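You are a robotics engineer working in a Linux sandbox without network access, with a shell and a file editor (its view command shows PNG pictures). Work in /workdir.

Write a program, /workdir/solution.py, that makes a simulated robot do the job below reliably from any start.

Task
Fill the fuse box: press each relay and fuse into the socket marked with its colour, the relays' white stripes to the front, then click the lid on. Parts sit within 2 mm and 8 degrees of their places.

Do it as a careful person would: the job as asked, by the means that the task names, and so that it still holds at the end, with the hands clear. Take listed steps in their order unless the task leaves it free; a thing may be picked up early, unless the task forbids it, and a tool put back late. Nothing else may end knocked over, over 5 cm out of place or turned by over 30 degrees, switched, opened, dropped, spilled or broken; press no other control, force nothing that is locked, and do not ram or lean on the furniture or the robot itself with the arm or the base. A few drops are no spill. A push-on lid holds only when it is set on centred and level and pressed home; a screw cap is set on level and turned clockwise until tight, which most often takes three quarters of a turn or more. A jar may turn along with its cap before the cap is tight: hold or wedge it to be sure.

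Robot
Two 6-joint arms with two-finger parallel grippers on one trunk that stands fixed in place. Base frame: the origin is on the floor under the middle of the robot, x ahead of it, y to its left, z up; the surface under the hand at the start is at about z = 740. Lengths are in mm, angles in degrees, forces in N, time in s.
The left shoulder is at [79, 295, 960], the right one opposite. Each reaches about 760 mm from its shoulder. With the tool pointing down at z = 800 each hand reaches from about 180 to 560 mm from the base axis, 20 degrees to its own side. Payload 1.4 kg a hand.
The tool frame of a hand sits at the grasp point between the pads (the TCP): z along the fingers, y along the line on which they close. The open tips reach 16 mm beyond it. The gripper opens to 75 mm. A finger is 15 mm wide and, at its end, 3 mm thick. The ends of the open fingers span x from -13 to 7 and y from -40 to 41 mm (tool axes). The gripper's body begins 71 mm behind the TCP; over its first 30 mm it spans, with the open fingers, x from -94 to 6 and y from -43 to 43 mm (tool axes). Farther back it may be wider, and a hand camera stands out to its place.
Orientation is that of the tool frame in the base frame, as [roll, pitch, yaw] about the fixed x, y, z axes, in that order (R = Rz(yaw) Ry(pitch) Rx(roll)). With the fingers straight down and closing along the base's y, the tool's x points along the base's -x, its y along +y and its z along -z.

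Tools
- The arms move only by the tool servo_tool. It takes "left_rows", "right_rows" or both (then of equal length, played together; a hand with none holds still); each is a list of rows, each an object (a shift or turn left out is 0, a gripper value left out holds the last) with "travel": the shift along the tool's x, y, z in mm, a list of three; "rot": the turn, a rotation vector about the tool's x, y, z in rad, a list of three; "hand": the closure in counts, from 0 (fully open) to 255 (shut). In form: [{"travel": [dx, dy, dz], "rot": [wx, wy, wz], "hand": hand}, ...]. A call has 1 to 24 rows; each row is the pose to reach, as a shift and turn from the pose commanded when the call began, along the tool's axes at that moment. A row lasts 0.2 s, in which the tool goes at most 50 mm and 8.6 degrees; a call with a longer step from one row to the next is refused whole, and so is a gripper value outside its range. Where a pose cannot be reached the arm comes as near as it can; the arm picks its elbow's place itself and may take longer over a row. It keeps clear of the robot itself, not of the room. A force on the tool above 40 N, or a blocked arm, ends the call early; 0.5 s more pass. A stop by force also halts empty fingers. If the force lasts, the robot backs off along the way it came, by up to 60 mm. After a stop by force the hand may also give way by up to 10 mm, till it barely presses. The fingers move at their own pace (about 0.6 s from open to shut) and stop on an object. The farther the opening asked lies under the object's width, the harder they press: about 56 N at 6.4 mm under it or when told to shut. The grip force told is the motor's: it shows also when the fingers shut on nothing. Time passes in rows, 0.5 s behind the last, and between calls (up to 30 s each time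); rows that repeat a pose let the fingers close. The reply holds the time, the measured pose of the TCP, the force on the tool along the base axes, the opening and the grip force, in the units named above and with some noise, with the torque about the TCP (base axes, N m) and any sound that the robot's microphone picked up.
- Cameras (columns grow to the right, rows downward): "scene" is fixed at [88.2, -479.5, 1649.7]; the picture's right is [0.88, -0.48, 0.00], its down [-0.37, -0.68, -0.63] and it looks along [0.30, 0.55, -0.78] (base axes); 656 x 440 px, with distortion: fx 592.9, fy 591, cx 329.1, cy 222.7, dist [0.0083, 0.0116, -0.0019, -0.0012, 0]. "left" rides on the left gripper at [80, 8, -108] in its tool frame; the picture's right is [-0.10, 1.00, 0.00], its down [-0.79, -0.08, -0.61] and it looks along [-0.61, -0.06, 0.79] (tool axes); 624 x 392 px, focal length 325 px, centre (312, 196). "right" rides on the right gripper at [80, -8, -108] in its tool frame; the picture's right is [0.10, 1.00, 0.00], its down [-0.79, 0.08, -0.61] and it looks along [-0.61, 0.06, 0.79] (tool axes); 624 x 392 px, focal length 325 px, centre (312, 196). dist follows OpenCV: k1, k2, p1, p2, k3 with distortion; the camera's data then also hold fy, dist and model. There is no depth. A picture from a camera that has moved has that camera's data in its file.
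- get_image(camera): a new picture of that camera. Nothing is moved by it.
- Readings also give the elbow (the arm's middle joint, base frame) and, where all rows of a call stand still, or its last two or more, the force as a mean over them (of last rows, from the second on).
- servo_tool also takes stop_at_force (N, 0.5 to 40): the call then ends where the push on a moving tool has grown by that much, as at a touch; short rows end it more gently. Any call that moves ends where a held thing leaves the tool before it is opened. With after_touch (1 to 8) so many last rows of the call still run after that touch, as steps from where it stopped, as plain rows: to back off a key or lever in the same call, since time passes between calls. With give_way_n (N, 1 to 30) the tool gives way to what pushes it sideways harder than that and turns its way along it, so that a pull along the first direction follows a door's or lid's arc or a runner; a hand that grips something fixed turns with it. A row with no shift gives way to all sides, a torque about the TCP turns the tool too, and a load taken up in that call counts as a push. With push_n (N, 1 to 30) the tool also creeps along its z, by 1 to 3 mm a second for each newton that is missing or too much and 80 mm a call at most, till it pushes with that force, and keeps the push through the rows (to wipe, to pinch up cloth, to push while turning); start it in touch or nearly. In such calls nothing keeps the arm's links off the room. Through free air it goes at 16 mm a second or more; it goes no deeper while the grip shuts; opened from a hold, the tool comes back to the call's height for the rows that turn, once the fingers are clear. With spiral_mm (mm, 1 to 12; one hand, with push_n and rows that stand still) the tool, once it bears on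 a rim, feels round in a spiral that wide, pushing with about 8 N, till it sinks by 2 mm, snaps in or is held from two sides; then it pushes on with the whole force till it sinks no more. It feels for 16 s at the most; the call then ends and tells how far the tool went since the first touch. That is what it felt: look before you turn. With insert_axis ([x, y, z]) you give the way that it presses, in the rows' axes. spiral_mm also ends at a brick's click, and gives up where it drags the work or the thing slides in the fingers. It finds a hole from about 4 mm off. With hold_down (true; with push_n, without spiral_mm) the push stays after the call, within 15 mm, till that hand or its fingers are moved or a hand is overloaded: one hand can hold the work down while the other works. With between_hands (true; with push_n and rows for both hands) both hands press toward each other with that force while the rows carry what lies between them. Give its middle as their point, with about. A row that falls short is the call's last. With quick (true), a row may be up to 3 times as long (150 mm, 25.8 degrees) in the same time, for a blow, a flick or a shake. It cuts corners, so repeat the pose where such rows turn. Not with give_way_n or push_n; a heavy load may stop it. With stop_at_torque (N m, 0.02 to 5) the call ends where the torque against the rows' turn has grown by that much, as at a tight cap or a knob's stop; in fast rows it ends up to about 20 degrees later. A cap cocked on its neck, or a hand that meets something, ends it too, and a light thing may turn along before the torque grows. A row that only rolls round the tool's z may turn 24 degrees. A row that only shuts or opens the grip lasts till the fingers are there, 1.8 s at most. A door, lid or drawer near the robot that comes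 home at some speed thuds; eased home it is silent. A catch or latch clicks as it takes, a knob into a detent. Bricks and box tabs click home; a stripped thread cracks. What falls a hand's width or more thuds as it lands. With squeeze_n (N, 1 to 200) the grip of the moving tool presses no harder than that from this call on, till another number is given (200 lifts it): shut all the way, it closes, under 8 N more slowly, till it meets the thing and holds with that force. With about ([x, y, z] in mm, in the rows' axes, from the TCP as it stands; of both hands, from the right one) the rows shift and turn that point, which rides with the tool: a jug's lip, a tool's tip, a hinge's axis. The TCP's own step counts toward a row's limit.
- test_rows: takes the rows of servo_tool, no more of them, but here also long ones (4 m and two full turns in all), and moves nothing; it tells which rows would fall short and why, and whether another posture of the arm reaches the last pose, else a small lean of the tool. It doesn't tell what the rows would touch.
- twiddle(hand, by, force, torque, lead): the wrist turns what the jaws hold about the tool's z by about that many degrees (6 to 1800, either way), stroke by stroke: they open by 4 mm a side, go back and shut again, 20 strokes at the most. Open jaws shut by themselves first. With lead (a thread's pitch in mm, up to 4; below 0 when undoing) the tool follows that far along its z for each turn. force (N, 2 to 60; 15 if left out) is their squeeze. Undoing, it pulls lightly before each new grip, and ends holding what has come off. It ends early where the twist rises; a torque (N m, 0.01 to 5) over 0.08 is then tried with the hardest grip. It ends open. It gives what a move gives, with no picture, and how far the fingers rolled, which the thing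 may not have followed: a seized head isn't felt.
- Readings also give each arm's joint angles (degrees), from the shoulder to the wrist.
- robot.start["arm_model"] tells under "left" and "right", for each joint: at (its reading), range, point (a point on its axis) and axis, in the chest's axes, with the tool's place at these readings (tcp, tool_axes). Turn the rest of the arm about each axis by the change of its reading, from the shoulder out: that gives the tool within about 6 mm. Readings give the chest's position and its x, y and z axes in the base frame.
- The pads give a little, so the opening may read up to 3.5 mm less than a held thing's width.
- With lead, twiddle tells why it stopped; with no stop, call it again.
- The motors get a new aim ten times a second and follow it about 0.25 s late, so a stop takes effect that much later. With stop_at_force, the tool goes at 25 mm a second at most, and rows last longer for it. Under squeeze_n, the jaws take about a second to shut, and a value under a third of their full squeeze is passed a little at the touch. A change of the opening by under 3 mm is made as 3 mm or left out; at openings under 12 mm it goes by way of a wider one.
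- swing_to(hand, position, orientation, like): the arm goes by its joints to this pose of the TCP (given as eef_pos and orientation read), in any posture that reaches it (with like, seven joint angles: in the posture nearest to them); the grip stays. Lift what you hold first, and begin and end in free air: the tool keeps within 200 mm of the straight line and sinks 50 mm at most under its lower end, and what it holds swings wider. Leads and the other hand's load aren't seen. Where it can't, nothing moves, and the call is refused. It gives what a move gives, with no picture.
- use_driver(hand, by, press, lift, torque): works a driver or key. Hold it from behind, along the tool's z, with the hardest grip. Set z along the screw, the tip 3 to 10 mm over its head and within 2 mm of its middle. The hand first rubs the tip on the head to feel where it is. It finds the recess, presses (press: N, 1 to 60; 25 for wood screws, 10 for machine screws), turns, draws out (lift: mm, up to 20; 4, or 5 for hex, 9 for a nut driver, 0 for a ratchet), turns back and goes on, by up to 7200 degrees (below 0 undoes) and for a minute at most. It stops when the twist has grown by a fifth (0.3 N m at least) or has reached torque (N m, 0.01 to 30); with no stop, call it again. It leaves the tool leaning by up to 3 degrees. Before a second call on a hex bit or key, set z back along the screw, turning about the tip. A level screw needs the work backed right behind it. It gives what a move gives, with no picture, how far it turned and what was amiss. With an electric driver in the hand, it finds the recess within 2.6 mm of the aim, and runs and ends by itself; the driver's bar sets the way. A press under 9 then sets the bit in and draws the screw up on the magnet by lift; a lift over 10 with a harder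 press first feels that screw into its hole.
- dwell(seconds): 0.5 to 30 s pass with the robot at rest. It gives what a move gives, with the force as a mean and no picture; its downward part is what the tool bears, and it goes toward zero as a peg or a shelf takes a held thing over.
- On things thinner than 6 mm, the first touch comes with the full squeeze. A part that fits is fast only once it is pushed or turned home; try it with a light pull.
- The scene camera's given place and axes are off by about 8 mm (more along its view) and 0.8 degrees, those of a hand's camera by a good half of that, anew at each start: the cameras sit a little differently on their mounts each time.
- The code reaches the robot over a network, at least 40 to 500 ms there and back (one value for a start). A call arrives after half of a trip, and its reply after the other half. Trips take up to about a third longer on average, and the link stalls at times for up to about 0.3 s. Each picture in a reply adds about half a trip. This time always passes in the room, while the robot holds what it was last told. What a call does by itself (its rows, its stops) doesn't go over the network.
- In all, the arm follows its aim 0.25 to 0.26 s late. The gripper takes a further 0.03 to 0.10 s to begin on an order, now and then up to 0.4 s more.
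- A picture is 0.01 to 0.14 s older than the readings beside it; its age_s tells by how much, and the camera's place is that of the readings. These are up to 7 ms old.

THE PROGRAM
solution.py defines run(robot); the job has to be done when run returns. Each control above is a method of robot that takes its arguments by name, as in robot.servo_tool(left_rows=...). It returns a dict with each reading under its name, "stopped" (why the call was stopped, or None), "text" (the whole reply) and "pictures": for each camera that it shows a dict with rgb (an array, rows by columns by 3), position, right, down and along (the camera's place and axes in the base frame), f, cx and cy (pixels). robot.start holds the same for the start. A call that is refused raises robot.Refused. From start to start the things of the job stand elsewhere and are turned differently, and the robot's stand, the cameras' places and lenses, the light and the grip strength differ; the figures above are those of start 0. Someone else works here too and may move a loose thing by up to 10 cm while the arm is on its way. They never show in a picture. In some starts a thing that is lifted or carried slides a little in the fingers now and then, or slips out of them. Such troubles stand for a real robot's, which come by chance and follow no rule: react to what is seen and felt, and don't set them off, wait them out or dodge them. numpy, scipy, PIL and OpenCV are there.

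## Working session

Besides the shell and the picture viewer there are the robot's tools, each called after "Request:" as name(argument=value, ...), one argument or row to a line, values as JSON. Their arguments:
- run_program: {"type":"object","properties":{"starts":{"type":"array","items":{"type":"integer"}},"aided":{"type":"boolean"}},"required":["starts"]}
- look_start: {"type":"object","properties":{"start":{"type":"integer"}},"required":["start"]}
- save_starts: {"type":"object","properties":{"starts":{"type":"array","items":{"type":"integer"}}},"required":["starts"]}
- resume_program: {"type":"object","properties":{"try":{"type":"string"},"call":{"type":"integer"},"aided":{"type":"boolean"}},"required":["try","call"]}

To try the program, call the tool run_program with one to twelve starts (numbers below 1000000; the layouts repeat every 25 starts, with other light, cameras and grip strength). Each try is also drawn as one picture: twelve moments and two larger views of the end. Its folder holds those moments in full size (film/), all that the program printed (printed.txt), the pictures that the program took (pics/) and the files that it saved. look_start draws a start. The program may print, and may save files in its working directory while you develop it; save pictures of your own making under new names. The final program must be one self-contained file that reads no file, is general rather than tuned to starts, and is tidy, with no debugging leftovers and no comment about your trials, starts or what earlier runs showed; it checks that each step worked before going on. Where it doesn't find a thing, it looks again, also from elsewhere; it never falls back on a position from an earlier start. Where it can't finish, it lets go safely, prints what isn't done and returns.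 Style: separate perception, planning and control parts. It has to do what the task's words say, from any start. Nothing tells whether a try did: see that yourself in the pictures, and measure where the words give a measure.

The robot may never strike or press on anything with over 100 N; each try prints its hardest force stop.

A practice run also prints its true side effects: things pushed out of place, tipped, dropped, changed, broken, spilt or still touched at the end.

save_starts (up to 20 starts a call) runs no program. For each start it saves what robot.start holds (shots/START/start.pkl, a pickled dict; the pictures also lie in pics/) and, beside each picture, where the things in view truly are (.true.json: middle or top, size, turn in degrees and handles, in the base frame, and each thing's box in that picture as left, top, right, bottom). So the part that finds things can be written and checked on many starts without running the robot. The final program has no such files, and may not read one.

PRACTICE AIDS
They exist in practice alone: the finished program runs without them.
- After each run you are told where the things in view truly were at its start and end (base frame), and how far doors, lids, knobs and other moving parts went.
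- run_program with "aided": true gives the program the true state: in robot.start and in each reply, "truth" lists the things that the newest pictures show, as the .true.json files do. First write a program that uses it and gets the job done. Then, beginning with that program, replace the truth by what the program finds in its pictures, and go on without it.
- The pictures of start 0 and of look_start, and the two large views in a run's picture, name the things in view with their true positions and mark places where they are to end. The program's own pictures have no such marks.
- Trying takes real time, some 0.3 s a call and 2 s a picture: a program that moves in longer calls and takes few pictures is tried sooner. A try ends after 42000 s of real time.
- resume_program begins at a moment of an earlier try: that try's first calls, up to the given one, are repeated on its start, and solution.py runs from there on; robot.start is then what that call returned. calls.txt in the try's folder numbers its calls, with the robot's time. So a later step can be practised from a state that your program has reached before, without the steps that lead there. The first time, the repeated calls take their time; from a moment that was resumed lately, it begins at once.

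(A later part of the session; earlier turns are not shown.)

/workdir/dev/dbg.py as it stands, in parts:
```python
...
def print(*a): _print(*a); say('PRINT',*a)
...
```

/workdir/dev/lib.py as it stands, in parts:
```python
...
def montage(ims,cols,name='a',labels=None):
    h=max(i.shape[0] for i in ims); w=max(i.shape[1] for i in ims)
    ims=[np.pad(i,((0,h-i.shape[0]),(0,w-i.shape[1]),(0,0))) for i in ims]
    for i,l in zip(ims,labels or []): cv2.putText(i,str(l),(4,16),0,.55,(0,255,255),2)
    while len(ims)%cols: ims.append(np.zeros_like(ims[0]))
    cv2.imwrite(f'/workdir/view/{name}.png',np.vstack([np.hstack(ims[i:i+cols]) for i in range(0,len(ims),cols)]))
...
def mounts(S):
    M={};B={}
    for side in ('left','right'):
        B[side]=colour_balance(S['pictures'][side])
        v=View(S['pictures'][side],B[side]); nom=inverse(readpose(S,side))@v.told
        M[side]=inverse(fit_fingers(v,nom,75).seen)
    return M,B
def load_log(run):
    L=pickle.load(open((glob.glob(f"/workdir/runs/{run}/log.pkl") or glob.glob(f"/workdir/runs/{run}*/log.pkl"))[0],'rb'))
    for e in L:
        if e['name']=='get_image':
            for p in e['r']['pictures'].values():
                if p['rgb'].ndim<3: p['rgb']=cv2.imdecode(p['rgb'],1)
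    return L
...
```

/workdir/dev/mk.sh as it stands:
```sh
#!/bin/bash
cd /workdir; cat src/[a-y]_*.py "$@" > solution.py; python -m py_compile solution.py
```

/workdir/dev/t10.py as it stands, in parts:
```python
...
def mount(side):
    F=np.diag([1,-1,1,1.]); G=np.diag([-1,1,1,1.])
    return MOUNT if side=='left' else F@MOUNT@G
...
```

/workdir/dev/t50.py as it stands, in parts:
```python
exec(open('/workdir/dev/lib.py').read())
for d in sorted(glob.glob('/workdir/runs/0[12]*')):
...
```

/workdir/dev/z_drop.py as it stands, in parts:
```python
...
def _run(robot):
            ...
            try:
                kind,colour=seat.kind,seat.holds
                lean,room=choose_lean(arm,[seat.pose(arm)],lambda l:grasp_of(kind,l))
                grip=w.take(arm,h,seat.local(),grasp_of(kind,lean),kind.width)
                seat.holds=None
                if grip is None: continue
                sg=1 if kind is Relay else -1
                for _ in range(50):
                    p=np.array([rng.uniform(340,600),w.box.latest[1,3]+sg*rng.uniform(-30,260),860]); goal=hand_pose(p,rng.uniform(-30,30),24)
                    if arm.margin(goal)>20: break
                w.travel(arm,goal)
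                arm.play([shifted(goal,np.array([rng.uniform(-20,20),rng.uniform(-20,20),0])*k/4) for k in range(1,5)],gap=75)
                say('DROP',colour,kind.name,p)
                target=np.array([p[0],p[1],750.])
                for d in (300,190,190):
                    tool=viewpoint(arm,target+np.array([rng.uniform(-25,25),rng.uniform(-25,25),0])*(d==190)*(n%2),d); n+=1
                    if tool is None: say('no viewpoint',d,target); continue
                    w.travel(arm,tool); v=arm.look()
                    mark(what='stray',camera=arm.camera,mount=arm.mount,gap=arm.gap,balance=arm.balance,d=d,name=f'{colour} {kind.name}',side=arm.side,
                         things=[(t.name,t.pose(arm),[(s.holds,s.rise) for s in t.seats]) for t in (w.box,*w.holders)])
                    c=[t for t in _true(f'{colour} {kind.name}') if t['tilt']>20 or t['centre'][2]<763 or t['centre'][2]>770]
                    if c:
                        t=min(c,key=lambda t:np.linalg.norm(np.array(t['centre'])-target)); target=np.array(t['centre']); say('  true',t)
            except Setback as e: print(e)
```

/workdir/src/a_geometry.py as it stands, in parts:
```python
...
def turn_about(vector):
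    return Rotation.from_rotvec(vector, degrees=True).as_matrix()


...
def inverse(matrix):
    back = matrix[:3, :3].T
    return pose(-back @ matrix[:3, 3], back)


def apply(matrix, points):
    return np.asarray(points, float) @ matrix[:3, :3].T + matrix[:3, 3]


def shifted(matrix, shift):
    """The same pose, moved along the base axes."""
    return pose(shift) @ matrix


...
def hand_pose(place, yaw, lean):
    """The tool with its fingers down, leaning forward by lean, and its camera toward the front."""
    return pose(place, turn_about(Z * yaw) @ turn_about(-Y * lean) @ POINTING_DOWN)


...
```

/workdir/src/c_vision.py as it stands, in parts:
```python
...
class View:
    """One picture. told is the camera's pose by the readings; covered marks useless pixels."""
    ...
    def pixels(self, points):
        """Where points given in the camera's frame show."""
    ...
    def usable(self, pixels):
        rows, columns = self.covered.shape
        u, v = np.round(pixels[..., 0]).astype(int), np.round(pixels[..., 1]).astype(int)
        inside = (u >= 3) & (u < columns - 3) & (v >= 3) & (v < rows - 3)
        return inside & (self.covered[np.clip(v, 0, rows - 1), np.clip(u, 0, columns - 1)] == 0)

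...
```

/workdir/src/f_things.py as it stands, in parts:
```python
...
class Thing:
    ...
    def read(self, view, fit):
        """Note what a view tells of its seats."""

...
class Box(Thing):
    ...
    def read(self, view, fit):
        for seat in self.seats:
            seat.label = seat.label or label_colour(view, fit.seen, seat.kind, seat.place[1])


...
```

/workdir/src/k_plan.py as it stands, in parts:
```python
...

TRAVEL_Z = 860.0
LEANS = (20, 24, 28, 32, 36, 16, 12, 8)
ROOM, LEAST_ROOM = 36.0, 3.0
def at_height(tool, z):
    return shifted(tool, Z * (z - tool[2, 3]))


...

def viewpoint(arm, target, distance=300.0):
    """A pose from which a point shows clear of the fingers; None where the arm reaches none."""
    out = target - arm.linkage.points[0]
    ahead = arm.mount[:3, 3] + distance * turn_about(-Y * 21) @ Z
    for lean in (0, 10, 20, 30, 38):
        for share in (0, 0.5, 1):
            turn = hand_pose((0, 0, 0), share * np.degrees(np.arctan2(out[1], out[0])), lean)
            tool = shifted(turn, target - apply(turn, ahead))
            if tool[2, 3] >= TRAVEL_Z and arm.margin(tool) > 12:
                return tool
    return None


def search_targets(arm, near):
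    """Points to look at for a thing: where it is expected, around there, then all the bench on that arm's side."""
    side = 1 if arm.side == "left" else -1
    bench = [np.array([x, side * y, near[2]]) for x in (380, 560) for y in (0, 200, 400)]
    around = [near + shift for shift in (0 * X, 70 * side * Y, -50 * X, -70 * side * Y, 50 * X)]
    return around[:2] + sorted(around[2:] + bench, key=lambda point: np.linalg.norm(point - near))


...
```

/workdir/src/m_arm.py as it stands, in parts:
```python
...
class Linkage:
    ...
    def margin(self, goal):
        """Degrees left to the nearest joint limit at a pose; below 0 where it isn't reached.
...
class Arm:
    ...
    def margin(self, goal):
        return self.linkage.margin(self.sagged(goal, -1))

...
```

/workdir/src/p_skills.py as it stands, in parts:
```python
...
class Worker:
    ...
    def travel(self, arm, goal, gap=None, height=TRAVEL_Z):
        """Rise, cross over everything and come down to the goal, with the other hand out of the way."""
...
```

Request:
run_program(
  starts=[1,8,12,18,20,4],
  aided=true,
)

```text
start 1: the program ran to its end; ended at 173 s after 112 calls; force stops 0; side effects: none; picture: runs/021_start1/film.png
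truly, at the start (base frame, mm): grey relay middle [409.0, 232.0, 767.0], turned -52.0 degrees; black relay middle [444.0, 186.0, 767.0], turned -52.0 degrees; purple relay middle [436.0, 291.0, 767.0], turned -52.0 degrees; black relay middle [472.0, 245.0, 767.0], turned -52.0 degrees; grey relay middle [373.0, 278.0, 767.0], turned -52.0 degrees; orange fuse middle [590.0, -174.0, 765.0], turned -97.0 degrees; yellow fuse middle [532.0, -167.0, 765.0], turned -97.0 degrees; blue fuse middle [573.0, -311.0, 765.0], turned -97.0 degrees; green fuse middle [521.0, -259.0, 765.0], turned -97.0 degrees; red fuse middle [578.0, -266.0, 765.0], turned -97.0 degrees; yellow fuse middle [527.0, -213.0, 765.0], turned -97.0 degrees; orange fuse middle [584.0, -220.0, 765.0], turned -97.0 degrees; green fuse middle [515.0, -304.0, 765.0], turned -97.0 degrees; fuse box lid middle [609.0, 353.0, 773.0], turned -93.0 degrees; relay holder middle [431.0, 250.0, 750.0], turned -52.0 degrees; fuse holder middle [553.0, -239.0, 750.0], turned -97.0 degrees
truly, at the end (base frame, mm):

start 8: the program ran to its end; ended at 177 s after 120 calls; force stops 0; side effects: none; picture: runs/021_start8/film.png
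truly, at the start (base frame, mm): grey relay middle [356.0, 262.0, 767.0], turned -80.0 degrees; black relay middle [365.0, 205.0, 767.0], turned -80.0 degrees; purple relay middle [408.0, 300.0, 767.0], turned -80.0 degrees; black relay middle [418.0, 243.0, 767.0], turned -80.0 degrees; grey relay middle [346.0, 319.0, 767.0], turned -80.0 degrees; orange fuse middle [480.0, -227.0, 765.0], turned -86.0 degrees; yellow fuse middle [422.0, -232.0, 765.0], turned -86.0 degrees; blue fuse middle [490.0, -365.0, 765.0], turned -86.0 degrees; green fuse middle [429.0, -324.0, 765.0], turned -86.0 degrees; red fuse middle [487.0, -319.0, 765.0], turned -86.0 degrees; yellow fuse middle [425.0, -278.0, 765.0], turned -86.0 degrees; orange fuse middle [483.0, -273.0, 765.0], turned -86.0 degrees; green fuse middle [432.0, -369.0, 765.0], turned -86.0 degrees; fuse box lid middle [578.0, 323.0, 773.0], turned -84.0 degrees; relay holder middle [384.0, 267.0, 750.0], turned -80.0 degrees; fuse holder middle [456.0, -298.0, 750.0], turned -86.0 degrees
truly, at the end (base frame, mm): grey relay middle [769.0, 176.0, 756.0], turned 90.0 degrees; black relay middle [461.0, 252.0, 754.0], turned 86.0 degrees; purple relay middle [693.0, 311.0, 754.0], turned 100.0 degrees; black relay middle [602.0, 242.0, 798.0], turned -30.0 degrees; grey relay middle [570.0, 148.0, 754.0], turned 161.0 degrees; orange fuse middle [479.0, -227.0, 765.0], turned -86.0 degrees; yellow fuse middle [380.0, 43.0, 744.0], turned 67.0 degrees; blue fuse middle [640.0, -246.0, 751.0], turned -143.0 degrees; green fuse middle [429.0, -324.0, 765.0], turned -86.0 degrees; red fuse middle [486.0, -319.0, 765.0], turned -86.0 degrees; yellow fuse middle [409.0, -258.0, 764.0], turned -179.0 degrees; orange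 fuse middle [556.0, -112.0, 793.0], turned -82.0 degrees; green fuse middle [518.0, -190.0, 748.0], turned -90.0 degrees; fuse box lid middle [578.0, 328.0, 773.0], turned -85.0 degrees; relay holder middle [384.0, 267.0, 750.0], turned -80.0 degrees; fuse holder middle [456.0, -298.0, 750.0], turned -86.0 degrees

start 12: the program ran to its end; ended at 195 s after 116 calls; force stops 0; side effects: none; picture: runs/021_start12/film.png
truly, at the start (base frame, mm): grey relay middle [384.0, 282.0, 767.0], turned -65.0 degrees; black relay middle [408.0, 229.0, 767.0], turned -65.0 degrees; purple relay middle [424.0, 333.0, 767.0], turned -65.0 degrees; black relay middle [448.0, 280.0, 767.0], turned -65.0 degrees; grey relay middle [359.0, 334.0, 767.0], turned -65.0 degrees; orange fuse middle [399.0, -138.0, 765.0], turned -55.0 degrees; yellow fuse middle [352.0, -172.0, 765.0], turned -55.0 degrees; blue fuse middle [479.0, -251.0, 765.0], turned -55.0 degrees; green fuse middle [405.0, -247.0, 765.0], turned -55.0 degrees; red fuse middle [453.0, -213.0, 765.0], turned -55.0 degrees; yellow fuse middle [379.0, -210.0, 765.0], turned -55.0 degrees; orange fuse middle [426.0, -176.0, 765.0], turned -55.0 degrees; green fuse middle [432.0, -284.0, 765.0], turned -55.0 degrees; fuse box lid middle [611.0, 367.0, 773.0], turned -101.0 degrees; relay holder middle [410.0, 294.0, 750.0], turned -65.0 degrees; fuse holder middle [416.0, -211.0, 750.0], turned -55.0 degrees
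truly, at the end (base frame, mm): grey relay middle [445.0, 173.0, 759.0], turned -57.0 degrees; black relay middle [713.0, 169.0, 759.0], turned -94.0 degrees; purple relay middle [649.0, 206.0, 754.0], turned -156.0 degrees; black relay middle [290.0, 245.0, 754.0], turned 178.0 degrees; grey relay middle [529.0, 198.0, 754.0], turned 116.0 degrees; orange fuse middle [399.0, -138.0, 765.0], turned -54.0 degrees; yellow fuse middle [620.0, -135.0, 744.0], turned 90.0 degrees; blue fuse middle [360.0, -113.0, 744.0], turned -49.0 degrees; yellow fuse middle [707.0, -29.0, 744.0], turned 63.0 degrees; orange fuse middle [518.0, -155.0, 744.0], turned 86.0 degrees; green fuse middle [631.0, -202.0, 744.0], turned 92.0 degrees; fuse box lid middle [613.0, 368.0, 773.0], turned -100.0 degrees; fuse holder middle [415.0, -211.0, 750.0], turned -54.0 degrees; relay holder middle [410.0, 294.0, 750.0], turned -65.0 degrees; leaflet middle [824.0, -20.0, 873.0], turned -90.0 degrees

start 18: the program ran to its end; ended at 186 s after 114 calls; force stops 0; side effects: none; picture: runs/021_start18/film.png
truly, at the start (base frame, mm): grey relay middle [383.0, 254.0, 767.0], turned -54.0 degrees; black relay middle [417.0, 207.0, 767.0], turned -54.0 degrees; purple relay middle [413.0, 311.0, 767.0], turned -54.0 degrees; black relay middle [447.0, 265.0, 767.0], turned -54.0 degrees; grey relay middle [349.0, 301.0, 767.0], turned -54.0 degrees; orange fuse middle [548.0, -263.0, 765.0], turned -127.0 degrees; yellow fuse middle [502.0, -228.0, 765.0], turned -127.0 degrees; blue fuse middle [464.0, -373.0, 765.0], turned -127.0 degrees; green fuse middle [446.0, -301.0, 765.0], turned -127.0 degrees; red fuse middle [492.0, -336.0, 765.0], turned -127.0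 degrees; yellow fuse middle [474.0, -265.0, 765.0], turned -127.0 degrees; orange fuse middle [520.0, -300.0, 765.0], turned -127.0 degrees; green fuse middle [418.0, -338.0, 765.0], turned -127.0 degrees; fuse box lid middle [605.0, 350.0, 773.0], turned -90.0 degrees; relay holder middle [407.0, 271.0, 750.0], turned -54.0 degrees; fuse holder middle [483.0, -301.0, 750.0], turned -127.0 degrees
truly, at the end (base frame, mm):

start 20: the program ran to its end; ended at 175 s after 103 calls; force stops 0; side effects: none; picture: runs/021_start20/film.png
truly, at the start (base frame, mm): grey relay middle [423.0, 257.0, 767.0], turned -62.0 degrees; black relay middle [450.0, 205.0, 767.0], turned -62.0 degrees; purple relay middle [461.0, 309.0, 767.0], turned -62.0 degrees; black relay middle [487.0, 258.0, 767.0], turned -62.0 degrees; grey relay middle [396.0, 308.0, 767.0], turned -62.0 degrees; orange fuse middle [607.0, -234.0, 765.0], turned -92.0 degrees; yellow fuse middle [483.0, -224.0, 744.0], turned 29.0 degrees; blue fuse middle [603.0, -372.0, 765.0], turned -92.0 degrees; green fuse middle [546.0, -325.0, 765.0], turned -92.0 degrees; red fuse middle [604.0, -326.0, 765.0], turned -92.0 degrees; yellow fuse middle [548.0, -279.0, 765.0], turned -92.0 degrees; orange fuse middle [606.0, -280.0, 765.0], turned -92.0 degrees; green fuse middle [545.0, -370.0, 765.0], turned -92.0 degrees; fuse box lid middle [627.0, 308.0, 773.0], turned -91.0 degrees; relay holder middle [448.0, 270.0, 750.0], turned -62.0 degrees; scrap tray middle [405.0, -770.0, 754.0], turned -90.0 degrees
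truly, at the end (base frame, mm): grey relay middle [424.0, 115.0, 759.0], turned -99.0 degrees; black relay middle [533.0, 291.0, 754.0], turned 145.0 degrees; purple relay middle [352.0, 173.0, 754.0], turned 128.0 degrees; black relay middle [515.0, 193.0, 754.0], turned -50.0 degrees; grey relay middle [507.0, 323.0, 754.0], turned 126.0 degrees; orange fuse middle [607.0, -234.0, 765.0], turned -92.0 degrees; yellow fuse middle [483.0, -224.0, 744.0], turned 29.0 degrees; blue fuse middle [652.0, -75.0, 750.0], turned -150.0 degrees; green fuse middle [546.0, -324.0, 765.0], turned -92.0 degrees; red fuse middle [604.0, -326.0, 765.0], turned -92.0 degrees; yellow fuse middle [697.0, -102.0, 744.0], turned 93.0 degrees; orange fuse middle [451.0, -162.0, 757.0], turned -106.0 degrees; green fuse middle [671.0, -72.0, 744.0], turned 30.0 degrees; fuse box lid middle [630.0, 308.0, 773.0], turned -91.0 degrees; fuse holder middle [576.0, -302.0, 750.0], turned -92.0 degrees; relay holder middle [448.0, 270.0, 750.0], turned -62.0 degrees

start 4: the program ran to its end; ended at 219 s after 120 calls; force stops 0; side effects: none; picture: runs/021_start4/film.png
truly, at the start (base frame, mm): grey relay middle [316.0, 321.0, 767.0], turned -73.0 degrees; black relay middle [334.0, 265.0, 767.0], turned -73.0 degrees; purple relay middle [363.0, 366.0, 767.0], turned -73.0 degrees; black relay middle [380.0, 310.0, 767.0], turned -73.0 degrees; grey relay middle [299.0, 376.0, 767.0], turned -73.0 degrees; orange fuse middle [589.0, -62.0, 744.0], turned -55.0 degrees; yellow fuse middle [292.0, -44.0, 765.0], turned -59.0 degrees; blue fuse middle [413.0, -132.0, 765.0], turned -59.0 degrees; green fuse middle [340.0, -123.0, 765.0], turned -59.0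 degrees; red fuse middle [389.0, -93.0, 765.0], turned -59.0 degrees; yellow fuse middle [316.0, -84.0, 765.0], turned -59.0 degrees; orange fuse middle [366.0, -54.0, 765.0], turned -59.0 degrees; green fuse middle [364.0, -162.0, 765.0], turned -59.0 degrees; fuse box lid middle [590.0, 429.0, 773.0], turned -82.0 degrees; relay holder middle [344.0, 329.0, 750.0], turned -73.0 degrees; scrap tray middle [405.0, -670.0, 754.0], turned -90.0 degrees
truly, at the end (base frame, mm): grey relay middle [664.0, 165.0, 754.0], turned -124.0 degrees; black relay middle [302.0, 23.0, 754.0], turned -136.0 degrees; purple relay middle [353.0, 224.0, 754.0], turned -83.0 degrees; black relay middle [548.0, 214.0, 790.0], turned -47.0 degrees; grey relay middle [496.0, 285.0, 754.0], turned 30.0 degrees; orange fuse middle [592.0, -61.0, 744.0], turned -28.0 degrees; yellow fuse middle [558.0, -76.0, 755.0], turned -80.0 degrees; blue fuse middle [614.0, -31.0, 744.0], turned 84.0 degrees; green fuse middle [340.0, -123.0, 765.0], turned -59.0 degrees; red fuse middle [389.0, -93.0, 765.0], turned -59.0 degrees; yellow fuse middle [475.0, -141.0, 757.0], turned -50.0 degrees; orange fuse middle [330.0, 100.0, 744.0], turned -179.0 degrees; green fuse middle [428.0, 14.0, 744.0], turned -101.0 degrees; fuse box lid middle [590.0, 429.0, 773.0], turned -82.0 degrees; fuse holder middle [353.0, -89.0, 750.0], turned -59.0 degrees; relay holder middle [344.0, 329.0, 750.0], turned -73.0 degrees
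```

```bash
cd /workdir && cat > dev/t51.py <<'E'
exec(open('/workdir/dev/lib.py').read())
out=[]
for s in (1,8,12,18,20,4):
    for e in load_log(f'021_start{s}'):
        for m in e.get('marks',[]):
            if m['what']=='stray':
                out.append(dict(s=s,n=e['n'],m=m,p=e['r']['pictures'][m['side']],truth=e['r']['truth']))
pickle.dump(out,open('/workdir/dev/strays.pkl','wb')); print(len(out))
ims=[];lab=[]
for o in out:
    m=o['m']
    if m['d']!=190: continue
    v=View(o['p'],m['balance'])
    c=[t for t in o['truth'] if t['name']==m['name'] and (t['tilt']>20 or not 763<t['centre'][2]<770)]
    if not c: continue
    t=min(c,key=lambda t:np.linalg.norm(apply(inverse(m['camera']),t['centre'])[:2])); q=apply(inverse(m['camera']),t['centre']); px=v.pixels(q); r=int(45*325/q[2])
    if (o['s'],t['name'],t['centre'][0]//6) in lab or not v.usable(px): continue
    im=cv2.getRectSubPix(o['p']['rgb'][:,:,::-1].copy(),(2*r,2*r),tuple(px)); im=cv2.resize(im,(170,170),interpolation=cv2.INTER_CUBIC)
    cv2.putText(im,f"{o['s']}/{o['n']} t{t['tilt']}",(2,12),0,.42,(0,255,255),1); ims.append(im); lab.append((o['s'],t['name'],t['centre'][0]//6))
montage(ims,8); print(len(ims))
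E
python3 dev/t51.py; grep -c "no viewpoint" runs/021*/trace.txt; grep -h "no viewpoint" runs/021*/trace.txt | cut -c1-80 | head -20
```

```text
63
2
runs/021_start1/trace.txt:20
runs/021_start12/trace.txt:20
runs/021_start18/trace.txt:20
runs/021_start20/trace.txt:18
runs/021_start4/trace.txt:18
runs/021_start8/trace.txt:18
[21 41s] no viewpoint 190 [279. 221. 759.]
[21 41s] no viewpoint 190 [279. 221. 759.]
[31 55s] no viewpoint 190 [524. 186. 757.]
[31 55s] no viewpoint 190 [524. 186. 757.]
[41 69s] no viewpoint 190 [424. 243. 774.]
[41 69s] no viewpoint 190 [424. 243. 774.]
[51 84s] no viewpoint 190 [673.  96. 754.]
[51 84s] no viewpoint 190 [673.  96. 754.]
[61 97s] no viewpoint 190 [435.  98. 754.]
[61 97s] no viewpoint 190 [435.  98. 754.]
[72 114s] no viewpoint 190 [ 645. -239.  744.]
[72 114s] no viewpoint 190 [ 645. -239.  744.]
[82 128s] no viewpoint 190 [ 464. -204.  744.]
[82 128s] no viewpoint 190 [ 464. -204.  744.]
[92 143s] no viewpoint 190 [384.12 -86.29 750.  ]
[92 143s] no viewpoint 190 [384.12 -86.29 750.  ]
[102 159s] no viewpoint 190 [373.78   7.57 750.  ]
[102 159s] no viewpoint 190 [373.78   7.57 750.  ]
[112 173s] no viewpoint 190 [400.85 -37.61 750.  ]
[112 173s] no viewpoint 190 [400.85 -37.61 750.  ]
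```

View /workdir/view/a.png

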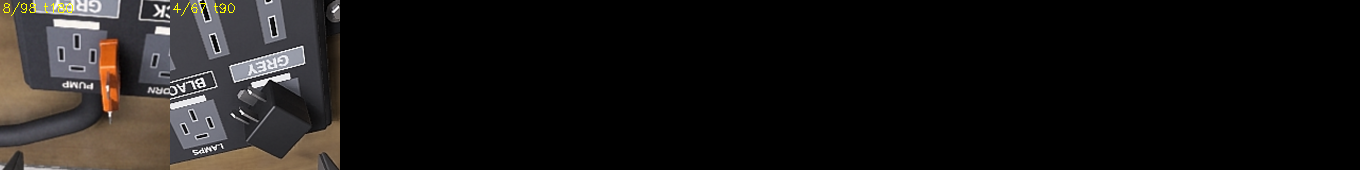

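```bash
cd /workdir && cp dev/strays.pkl dev/strays21.pkl && python3 - <<'E'
p='/workdir/src/k_plan.py'
s=open(p).read()
s=s.replace("TRAVEL_Z = 860.0\n","TRAVEL_Z, LOWEST_VIEW_Z = 860.0, 830.0\n")
old=s[s.index('def viewpoint'):s.index('def search_targets')]
s=s.replace(old,'''def viewpoint(arm, target, distance=300.0, swing=0.0):
    """A pose from which a point shows clear of the fingers; None where the arm reaches none."""
    out = target - arm.linkage.points[0]
    ahead = arm.mount[:3, 3] + distance * turn_about(-Y * 21) @ Z
    for lean in (0, 10, 20, 30, 38):
        for share in (0, 0.5, 1):
            turn = hand_pose((0, 0, 0), swing + share * np.degrees(np.arctan2(out[1], out[0])), lean)
            tool = shifted(turn, target - apply(turn, ahead))
            tool = at_height(tool, max(tool[2, 3], LOWEST_VIEW_Z))
            if arm.margin(tool) > 12:
                return tool
    return None


''')
open(p,'w').write(s)
p='/workdir/dev/z_drop.py'
s=open(p).read()
s=s.replace("for d in (300,190,190):","for d,sw in ((300,0),(200,-25),(200,25)):")
s=s.replace("tool=viewpoint(arm,target+np.array([rng.uniform(-25,25),rng.uniform(-25,25),0])*(d==190)*(n%2),d); n+=1","tool=viewpoint(arm,target+np.array([rng.uniform(-8,8),rng.uniform(-8,8),0]),d,sw); n+=1")
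s=s.replace("rng.uniform(340,600)","rng.uniform(340,540)").replace("rng.uniform(-20,20),rng.uniform(-20,20)","rng.uniform(-10,10),rng.uniform(-10,10)").replace("gap=75)\n","gap=kind.width+6)\n").replace("w.travel(arm,tool); v=","w.travel(arm,tool,gap=75); v=")
open(p,'w').write(s)
E
dev/mk.sh dev/dbg.py dev/z_drop.py
```

```text
(no output)
```

Request:
run_program(
  starts=[2,8,10,17,20,4],
  aided=true,
)

```text
start 2: the program ran to its end; ended at 290 s after 154 calls; force stops 0; side effects: none; picture: runs/022_start2/film.png
truly, at the start (base frame, mm): grey relay middle [348.0, 370.0, 767.0], turned -102.0 degrees; black relay middle [336.0, 313.0, 767.0], turned -102.0 degrees; purple relay middle [410.0, 386.0, 767.0], turned -102.0 degrees; black relay middle [398.0, 329.0, 767.0], turned -102.0 degrees; grey relay middle [360.0, 426.0, 767.0], turned -102.0 degrees; orange fuse middle [467.0, -116.0, 765.0], turned -104.0 degrees; yellow fuse middle [411.0, -102.0, 765.0], turned -104.0 degrees; blue fuse middle [434.0, -250.0, 765.0], turned -104.0 degrees; green fuse middle [389.0, -192.0, 765.0], turned -104.0 degrees; red fuse middle [445.0, -205.0, 765.0], turned -104.0 degrees; yellow fuse middle [400.0, -147.0, 765.0], turned -104.0 degrees; orange fuse middle [456.0, -161.0, 765.0], turned -104.0 degrees; green fuse middle [378.0, -236.0, 765.0], turned -104.0 degrees; fuse box lid middle [620.0, 404.0, 773.0], turned -97.0 degrees; relay holder middle [376.0, 364.0, 750.0], turned -102.0 degrees; fuse holder middle [422.0, -176.0, 750.0], turned -104.0 degrees
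truly, at the end (base frame, mm): grey relay middle [427.0, 79.0, 754.0], turned -26.0 degrees; black relay middle [466.0, 232.0, 754.0], turned 39.0 degrees; purple relay middle [303.0, 49.0, 754.0], turned 75.0 degrees; black relay middle [435.0, 140.0, 754.0], turned 3.0 degrees; grey relay middle [420.0, 196.0, 754.0], turned 11.0 degrees; orange fuse middle [467.0, -117.0, 765.0], turned -103.0 degrees; yellow fuse middle [587.0, -87.0, 744.0], turned -9.0 degrees; green fuse middle [389.0, -194.0, 765.0], turned -102.0 degrees; red fuse middle [445.0, -206.0, 765.0], turned -103.0 degrees; yellow fuse middle [567.0, -120.0, 744.0], turned 38.0 degrees; orange fuse middle [260.0, 97.0, 757.0], turned -113.0 degrees; green fuse middle [388.0, -178.0, 774.0], turned -99.0 degrees; fuse box lid middle [620.0, 404.0, 773.0], turned -97.0 degrees; fuse holder middle [422.0, -177.0, 750.0], turned -103.0 degrees; relay holder middle [376.0, 363.0, 750.0], turned -102.0 degrees; leaflet middle [824.0, 30.0, 873.0], turned -90.0 degrees

start 8: the program ran to its end; ended at 222 s after 150 calls; force stops 0; side effects: none; picture: runs/022_start8/film.png
truly, at the start (base frame, mm): grey relay middle [356.0, 262.0, 767.0], turned -80.0 degrees; black relay middle [365.0, 205.0, 767.0], turned -80.0 degrees; purple relay middle [408.0, 300.0, 767.0], turned -80.0 degrees; black relay middle [418.0, 243.0, 767.0], turned -80.0 degrees; grey relay middle [346.0, 319.0, 767.0], turned -80.0 degrees; orange fuse middle [480.0, -227.0, 765.0], turned -86.0 degrees; yellow fuse middle [422.0, -232.0, 765.0], turned -86.0 degrees; blue fuse middle [490.0, -365.0, 765.0], turned -86.0 degrees; green fuse middle [429.0, -324.0, 765.0], turned -86.0 degrees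; red fuse middle [487.0, -319.0, 765.0], turned -86.0 degrees; yellow fuse middle [425.0, -278.0, 765.0], turned -86.0 degrees; orange fuse middle [483.0, -273.0, 765.0], turned -86.0 degrees; green fuse middle [432.0, -369.0, 765.0], turned -86.0 degrees; fuse box lid middle [578.0, 323.0, 773.0], turned -84.0 degrees; relay holder middle [384.0, 267.0, 750.0], turned -80.0 degrees; fuse holder middle [456.0, -298.0, 750.0], turned -86.0 degrees
truly, at the end (base frame, mm): grey relay middle [594.0, 254.0, 798.0], turned -126.0 degrees; black relay middle [448.0, 297.0, 754.0], turned -179.0 degrees; purple relay middle [453.0, 125.0, 754.0], turned 18.0 degrees; black relay middle [501.0, 231.0, 754.0], turned -58.0 degrees; grey relay middle [410.0, 123.0, 754.0], turned 74.0 degrees; orange fuse middle [480.0, -227.0, 765.0], turned -84.0 degrees; yellow fuse middle [432.0, -192.0, 744.0], turned 134.0 degrees; blue fuse middle [385.0, -91.0, 744.0], turned -149.0 degrees; green fuse middle [429.0, -324.0, 765.0], turned -86.0 degrees; red fuse middle [487.0, -319.0, 765.0], turned -86.0 degrees; yellow fuse middle [364.0, -290.0, 744.0], turned -72.0 degrees; orange fuse middle [675.0, 71.0, 744.0], turned -20.0 degrees; green fuse middle [495.0, -183.0, 747.0], turned 180.0 degrees; fuse box lid middle [580.0, 326.0, 773.0], turned -84.0 degrees; fuse holder middle [456.0, -298.0, 750.0], turned -86.0 degrees; relay holder middle [384.0, 267.0, 750.0], turned -81.0 degrees

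start 10: the program ran to its end; ended at 262 s after 159 calls; force stops 0; side effects: none; picture: runs/022_start10/film.png
truly, at the start (base frame, mm): grey relay middle [319.0, 270.0, 767.0], turned -61.0 degrees; black relay middle [348.0, 219.0, 767.0], turned -61.0 degrees; purple relay middle [356.0, 324.0, 767.0], turned -61.0 degrees; black relay middle [384.0, 273.0, 767.0], turned -61.0 degrees; grey relay middle [291.0, 321.0, 767.0], turned -61.0 degrees; orange fuse middle [369.0, -134.0, 765.0], turned -85.0 degrees; yellow fuse middle [311.0, -139.0, 765.0], turned -85.0 degrees; blue fuse middle [381.0, -272.0, 765.0], turned -85.0 degrees; green fuse middle [319.0, -231.0, 765.0], turned -85.0 degrees; red fuse middle [377.0, -226.0, 765.0], turned -85.0 degrees; yellow fuse middle [315.0, -185.0, 765.0], turned -85.0 degrees; orange fuse middle [373.0, -180.0, 765.0], turned -85.0 degrees; green fuse middle [323.0, -277.0, 765.0], turned -85.0 degrees; fuse box lid middle [630.0, 350.0, 773.0], turned -75.0 degrees; fuse holder middle [346.0, -205.0, 750.0], turned -85.0 degrees; relay holder middle [345.0, 284.0, 750.0], turned -61.0 degrees
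truly, at the end (base frame, mm):

start 17: the program ran to its end; ended at 236 s after 156 calls; force stops 0; side effects: none; picture: runs/022_start17/film.png
truly, at the start (base frame, mm): grey relay middle [381.0, 293.0, 767.0], turned -97.0 degrees; black relay middle [374.0, 235.0, 767.0], turned -97.0 degrees; purple relay middle [442.0, 315.0, 767.0], turned -97.0 degrees; black relay middle [435.0, 257.0, 767.0], turned -97.0 degrees; grey relay middle [388.0, 350.0, 767.0], turned -97.0 degrees; orange fuse middle [572.0, -192.0, 765.0], turned -68.0 degrees; yellow fuse middle [518.0, -213.0, 765.0], turned -68.0 degrees; blue fuse middle [623.0, -320.0, 765.0], turned -68.0 degrees; green fuse middle [552.0, -299.0, 765.0], turned -68.0 degrees; red fuse middle [606.0, -277.0, 765.0], turned -68.0 degrees; yellow fuse middle [535.0, -256.0, 765.0], turned -68.0 degrees; orange fuse middle [589.0, -234.0, 765.0], turned -68.0 degrees; green fuse middle [569.0, -341.0, 765.0], turned -68.0 degrees; fuse box lid middle [596.0, 305.0, 773.0], turned -89.0 degrees; relay holder middle [410.0, 289.0, 750.0], turned -97.0 degrees; scrap tray middle [405.0, -770.0, 754.0], turned -90.0 degrees
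truly, at the end (base frame, mm): black relay middle [471.0, 170.0, 754.0], turned -98.0 degrees; purple relay middle [379.0, -80.0, 754.0], turned -52.0 degrees; black relay middle [523.0, 17.0, 790.0], turned -107.0 degrees; grey relay middle [422.0, 91.0, 754.0], turned -51.0 degrees; orange fuse middle [573.0, -191.0, 765.0], turned -68.0 degrees; yellow fuse middle [428.0, -177.0, 757.0], turned -100.0 degrees; blue fuse middle [400.0, -9.0, 744.0], turned -172.0 degrees; green fuse middle [552.0, -298.0, 765.0], turned -68.0 degrees; red fuse middle [606.0, -277.0, 765.0], turned -68.0 degrees; yellow fuse middle [558.0, -171.0, 754.0], turned 110.0 degrees; orange fuse middle [348.0, -13.0, 744.0], turned -67.0 degrees; green fuse middle [299.0, -57.0, 744.0], turned -146.0 degrees; fuse box lid middle [596.0, 305.0, 773.0], turned -89.0 degrees; fuse holder middle [570.0, -266.0, 750.0], turned -68.0 degrees; relay holder middle [410.0, 289.0, 750.0], turned -97.0 degrees; leaflet middle [804.0, 40.0, 873.0], turned -92.0 degrees

start 20: the program ran to its end; ended at 219 s after 130 calls; force stops 0; side effects: none; picture: runs/022_start20/film.png
truly, at the start (base frame, mm): grey relay middle [423.0, 257.0, 767.0], turned -62.0 degrees; black relay middle [450.0, 205.0, 767.0], turned -62.0 degrees; purple relay middle [461.0, 309.0, 767.0], turned -62.0 degrees; black relay middle [487.0, 258.0, 767.0], turned -62.0 degrees; grey relay middle [396.0, 308.0, 767.0], turned -62.0 degrees; orange fuse middle [607.0, -234.0, 765.0], turned -92.0 degrees; yellow fuse middle [483.0, -224.0, 744.0], turned 29.0 degrees; blue fuse middle [603.0, -372.0, 765.0], turned -92.0 degrees; green fuse middle [546.0, -325.0, 765.0], turned -92.0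 degrees; red fuse middle [604.0, -326.0, 765.0], turned -92.0 degrees; yellow fuse middle [548.0, -279.0, 765.0], turned -92.0 degrees; orange fuse middle [606.0, -280.0, 765.0], turned -92.0 degrees; green fuse middle [545.0, -370.0, 765.0], turned -92.0 degrees; fuse box lid middle [627.0, 308.0, 773.0], turned -91.0 degrees; relay holder middle [448.0, 270.0, 750.0], turned -62.0 degrees; scrap tray middle [405.0, -770.0, 754.0], turned -90.0 degrees
truly, at the end (base frame, mm): grey relay middle [415.0, 75.0, 754.0], turned 44.0 degrees; black relay middle [449.0, 204.0, 767.0], turned -63.0 degrees; purple relay middle [544.0, 331.0, 754.0], turned 5.0 degrees; black relay middle [491.0, 128.0, 790.0], turned 9.0 degrees; grey relay middle [463.0, 236.0, 779.0], turned 82.0 degrees; orange fuse middle [607.0, -234.0, 765.0], turned -92.0 degrees; yellow fuse middle [483.0, -224.0, 744.0], turned 29.0 degrees; blue fuse middle [403.0, -145.0, 744.0], turned 178.0 degrees; yellow fuse middle [532.0, -192.0, 744.0], turned -13.0 degrees; orange fuse middle [657.0, -28.0, 744.0], turned 157.0 degrees; green fuse middle [585.0, -152.0, 744.0], turned 48.0 degrees; fuse box lid middle [628.0, 308.0, 773.0], turned -91.0 degrees; fuse holder middle [576.0, -303.0, 750.0], turned -92.0 degrees; relay holder middle [448.0, 270.0, 750.0], turned -62.0 degrees; leaflet middle [810.0, -14.0, 873.0], turned -89.0 degrees

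start 4: the program ran to its end; ended at 279 s after 152 calls; force stops 0; side effects: none; picture: runs/022_start4/film.png
truly, at the start (base frame, mm): grey relay middle [316.0, 321.0, 767.0], turned -73.0 degrees; black relay middle [334.0, 265.0, 767.0], turned -73.0 degrees; purple relay middle [363.0, 366.0, 767.0], turned -73.0 degrees; black relay middle [380.0, 310.0, 767.0], turned -73.0 degrees; grey relay middle [299.0, 376.0, 767.0], turned -73.0 degrees; orange fuse middle [589.0, -62.0, 744.0], turned -55.0 degrees; yellow fuse middle [292.0, -44.0, 765.0], turned -59.0 degrees; blue fuse middle [413.0, -132.0, 765.0], turned -59.0 degrees; green fuse middle [340.0, -123.0, 765.0], turned -59.0 degrees; red fuse middle [389.0, -93.0, 765.0], turned -59.0 degrees; yellow fuse middle [316.0, -84.0, 765.0], turned -59.0 degrees; orange fuse middle [366.0, -54.0, 765.0], turned -59.0 degrees; green fuse middle [364.0, -162.0, 765.0], turned -59.0 degrees; fuse box lid middle [590.0, 429.0, 773.0], turned -82.0 degrees; relay holder middle [344.0, 329.0, 750.0], turned -73.0 degrees; scrap tray middle [405.0, -670.0, 754.0], turned -90.0 degrees
truly, at the end (base frame, mm): grey relay middle [259.0, 127.0, 754.0], turned -10.0 degrees; purple relay middle [334.0, 211.0, 754.0], turned 159.0 degrees; black relay middle [340.0, 22.0, 761.0], turned 133.0 degrees; grey relay middle [510.0, 302.0, 754.0], turned -17.0 degrees; orange fuse middle [590.0, -62.0, 744.0], turned -30.0 degrees; yellow fuse middle [477.0, -81.0, 744.0], turned -178.0 degrees; blue fuse middle [410.0, -20.0, 744.0], turned 162.0 degrees; green fuse middle [340.0, -124.0, 765.0], turned -59.0 degrees; red fuse middle [390.0, -93.0, 765.0], turned -59.0 degrees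; yellow fuse middle [559.0, -36.0, 744.0], turned 164.0 degrees; orange fuse middle [385.0, 24.0, 744.0], turned -153.0 degrees; green fuse middle [618.0, -34.0, 744.0], turned -160.0 degrees; fuse box lid middle [591.0, 429.0, 773.0], turned -82.0 degrees; fuse holder middle [353.0, -89.0, 750.0], turned -59.0 degrees; relay holder middle [344.0, 329.0, 750.0], turned -73.0 degrees; leaflet middle [810.0, 96.0, 873.0], turned -94.0 degrees
```

```bash
cd /workdir && sed -i 's/for s in (1,8,12,18,20,4)/for s in (2,8,10,17,20,4)/; s/021_start/022_start/; s/!=190/!=200/' dev/t51.py && python3 dev/t51.py; grep -h "no viewpoint" runs/022*/trace.txt | cut -c1-80 | head
```

```text
168
46
[124 231s] no viewpoint 200 [260.  97. 757.]
[114 192s] no viewpoint 200 [657. -28. 744.]
[53 104s] no viewpoint 200 [168. 249. 754.]
[53 104s] no viewpoint 200 [168. 249. 754.]
[122 182s] no viewpoint 200 [675.  71. 744.]
[122 182s] no viewpoint 200 [675.  71. 744.]
```

View /workdir/view/a.png

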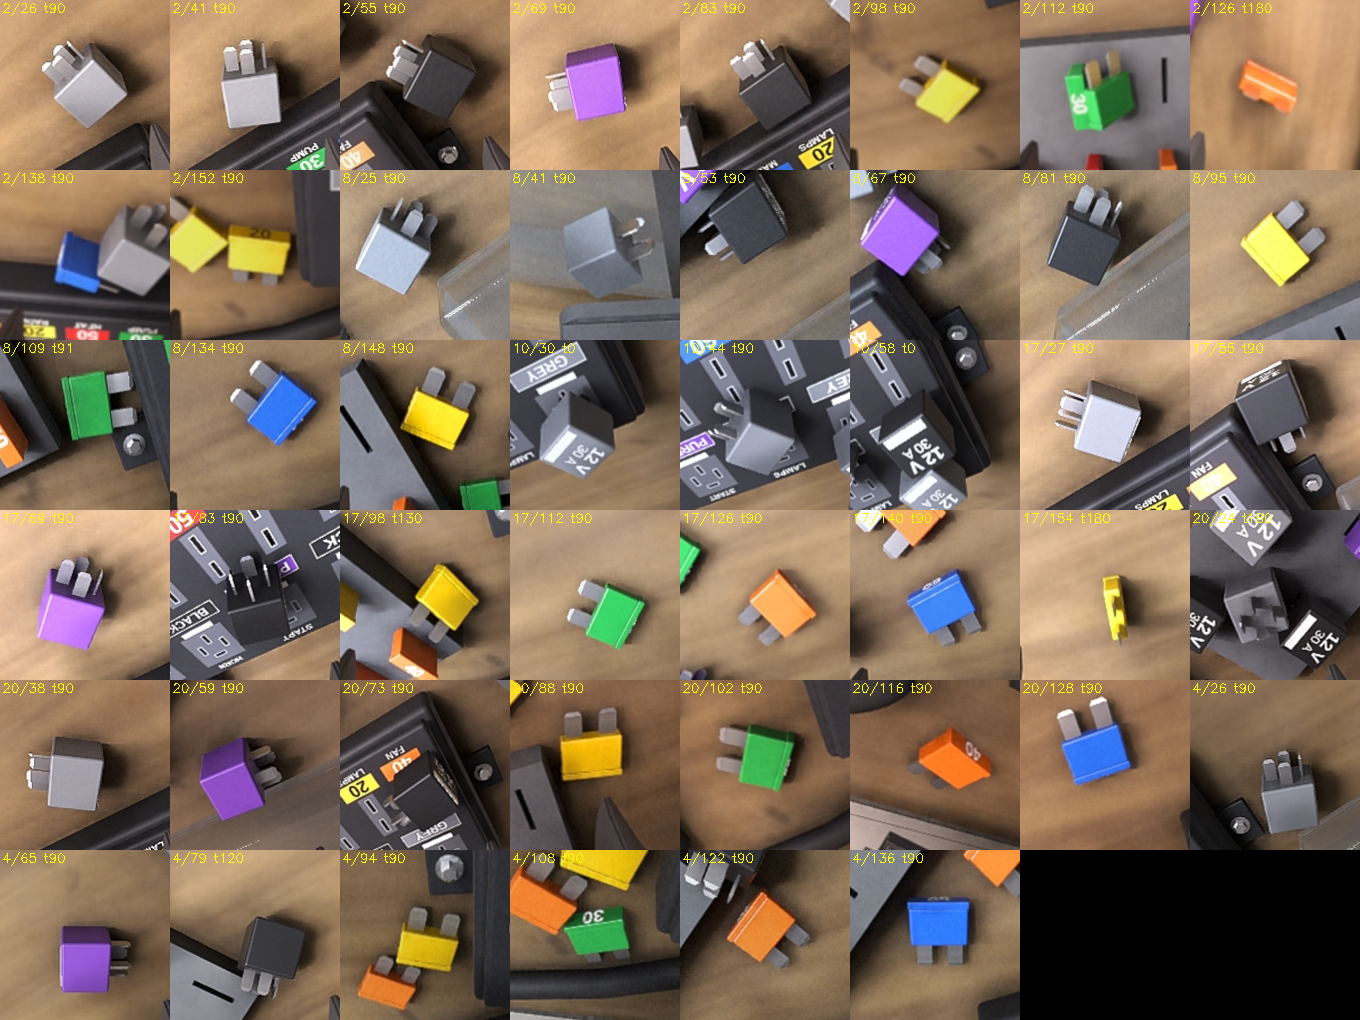

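```bash
cd /workdir; wc -l src/*.py; cat dev/mk.sh
```

```text
   72 src/a_geometry.py
  165 src/b_shapes.py
  273 src/c_vision.py
   48 src/d_camera.py
   85 src/e_colours.py
  179 src/f_things.py
  108 src/k_plan.py
  186 src/m_arm.py
  244 src/p_skills.py
   13 src/y_run.py
 1373 total
#!/bin/bash
cd /workdir; cat src/[a-y]_*.py "$@" > solution.py; python -m py_compile solution.py
```

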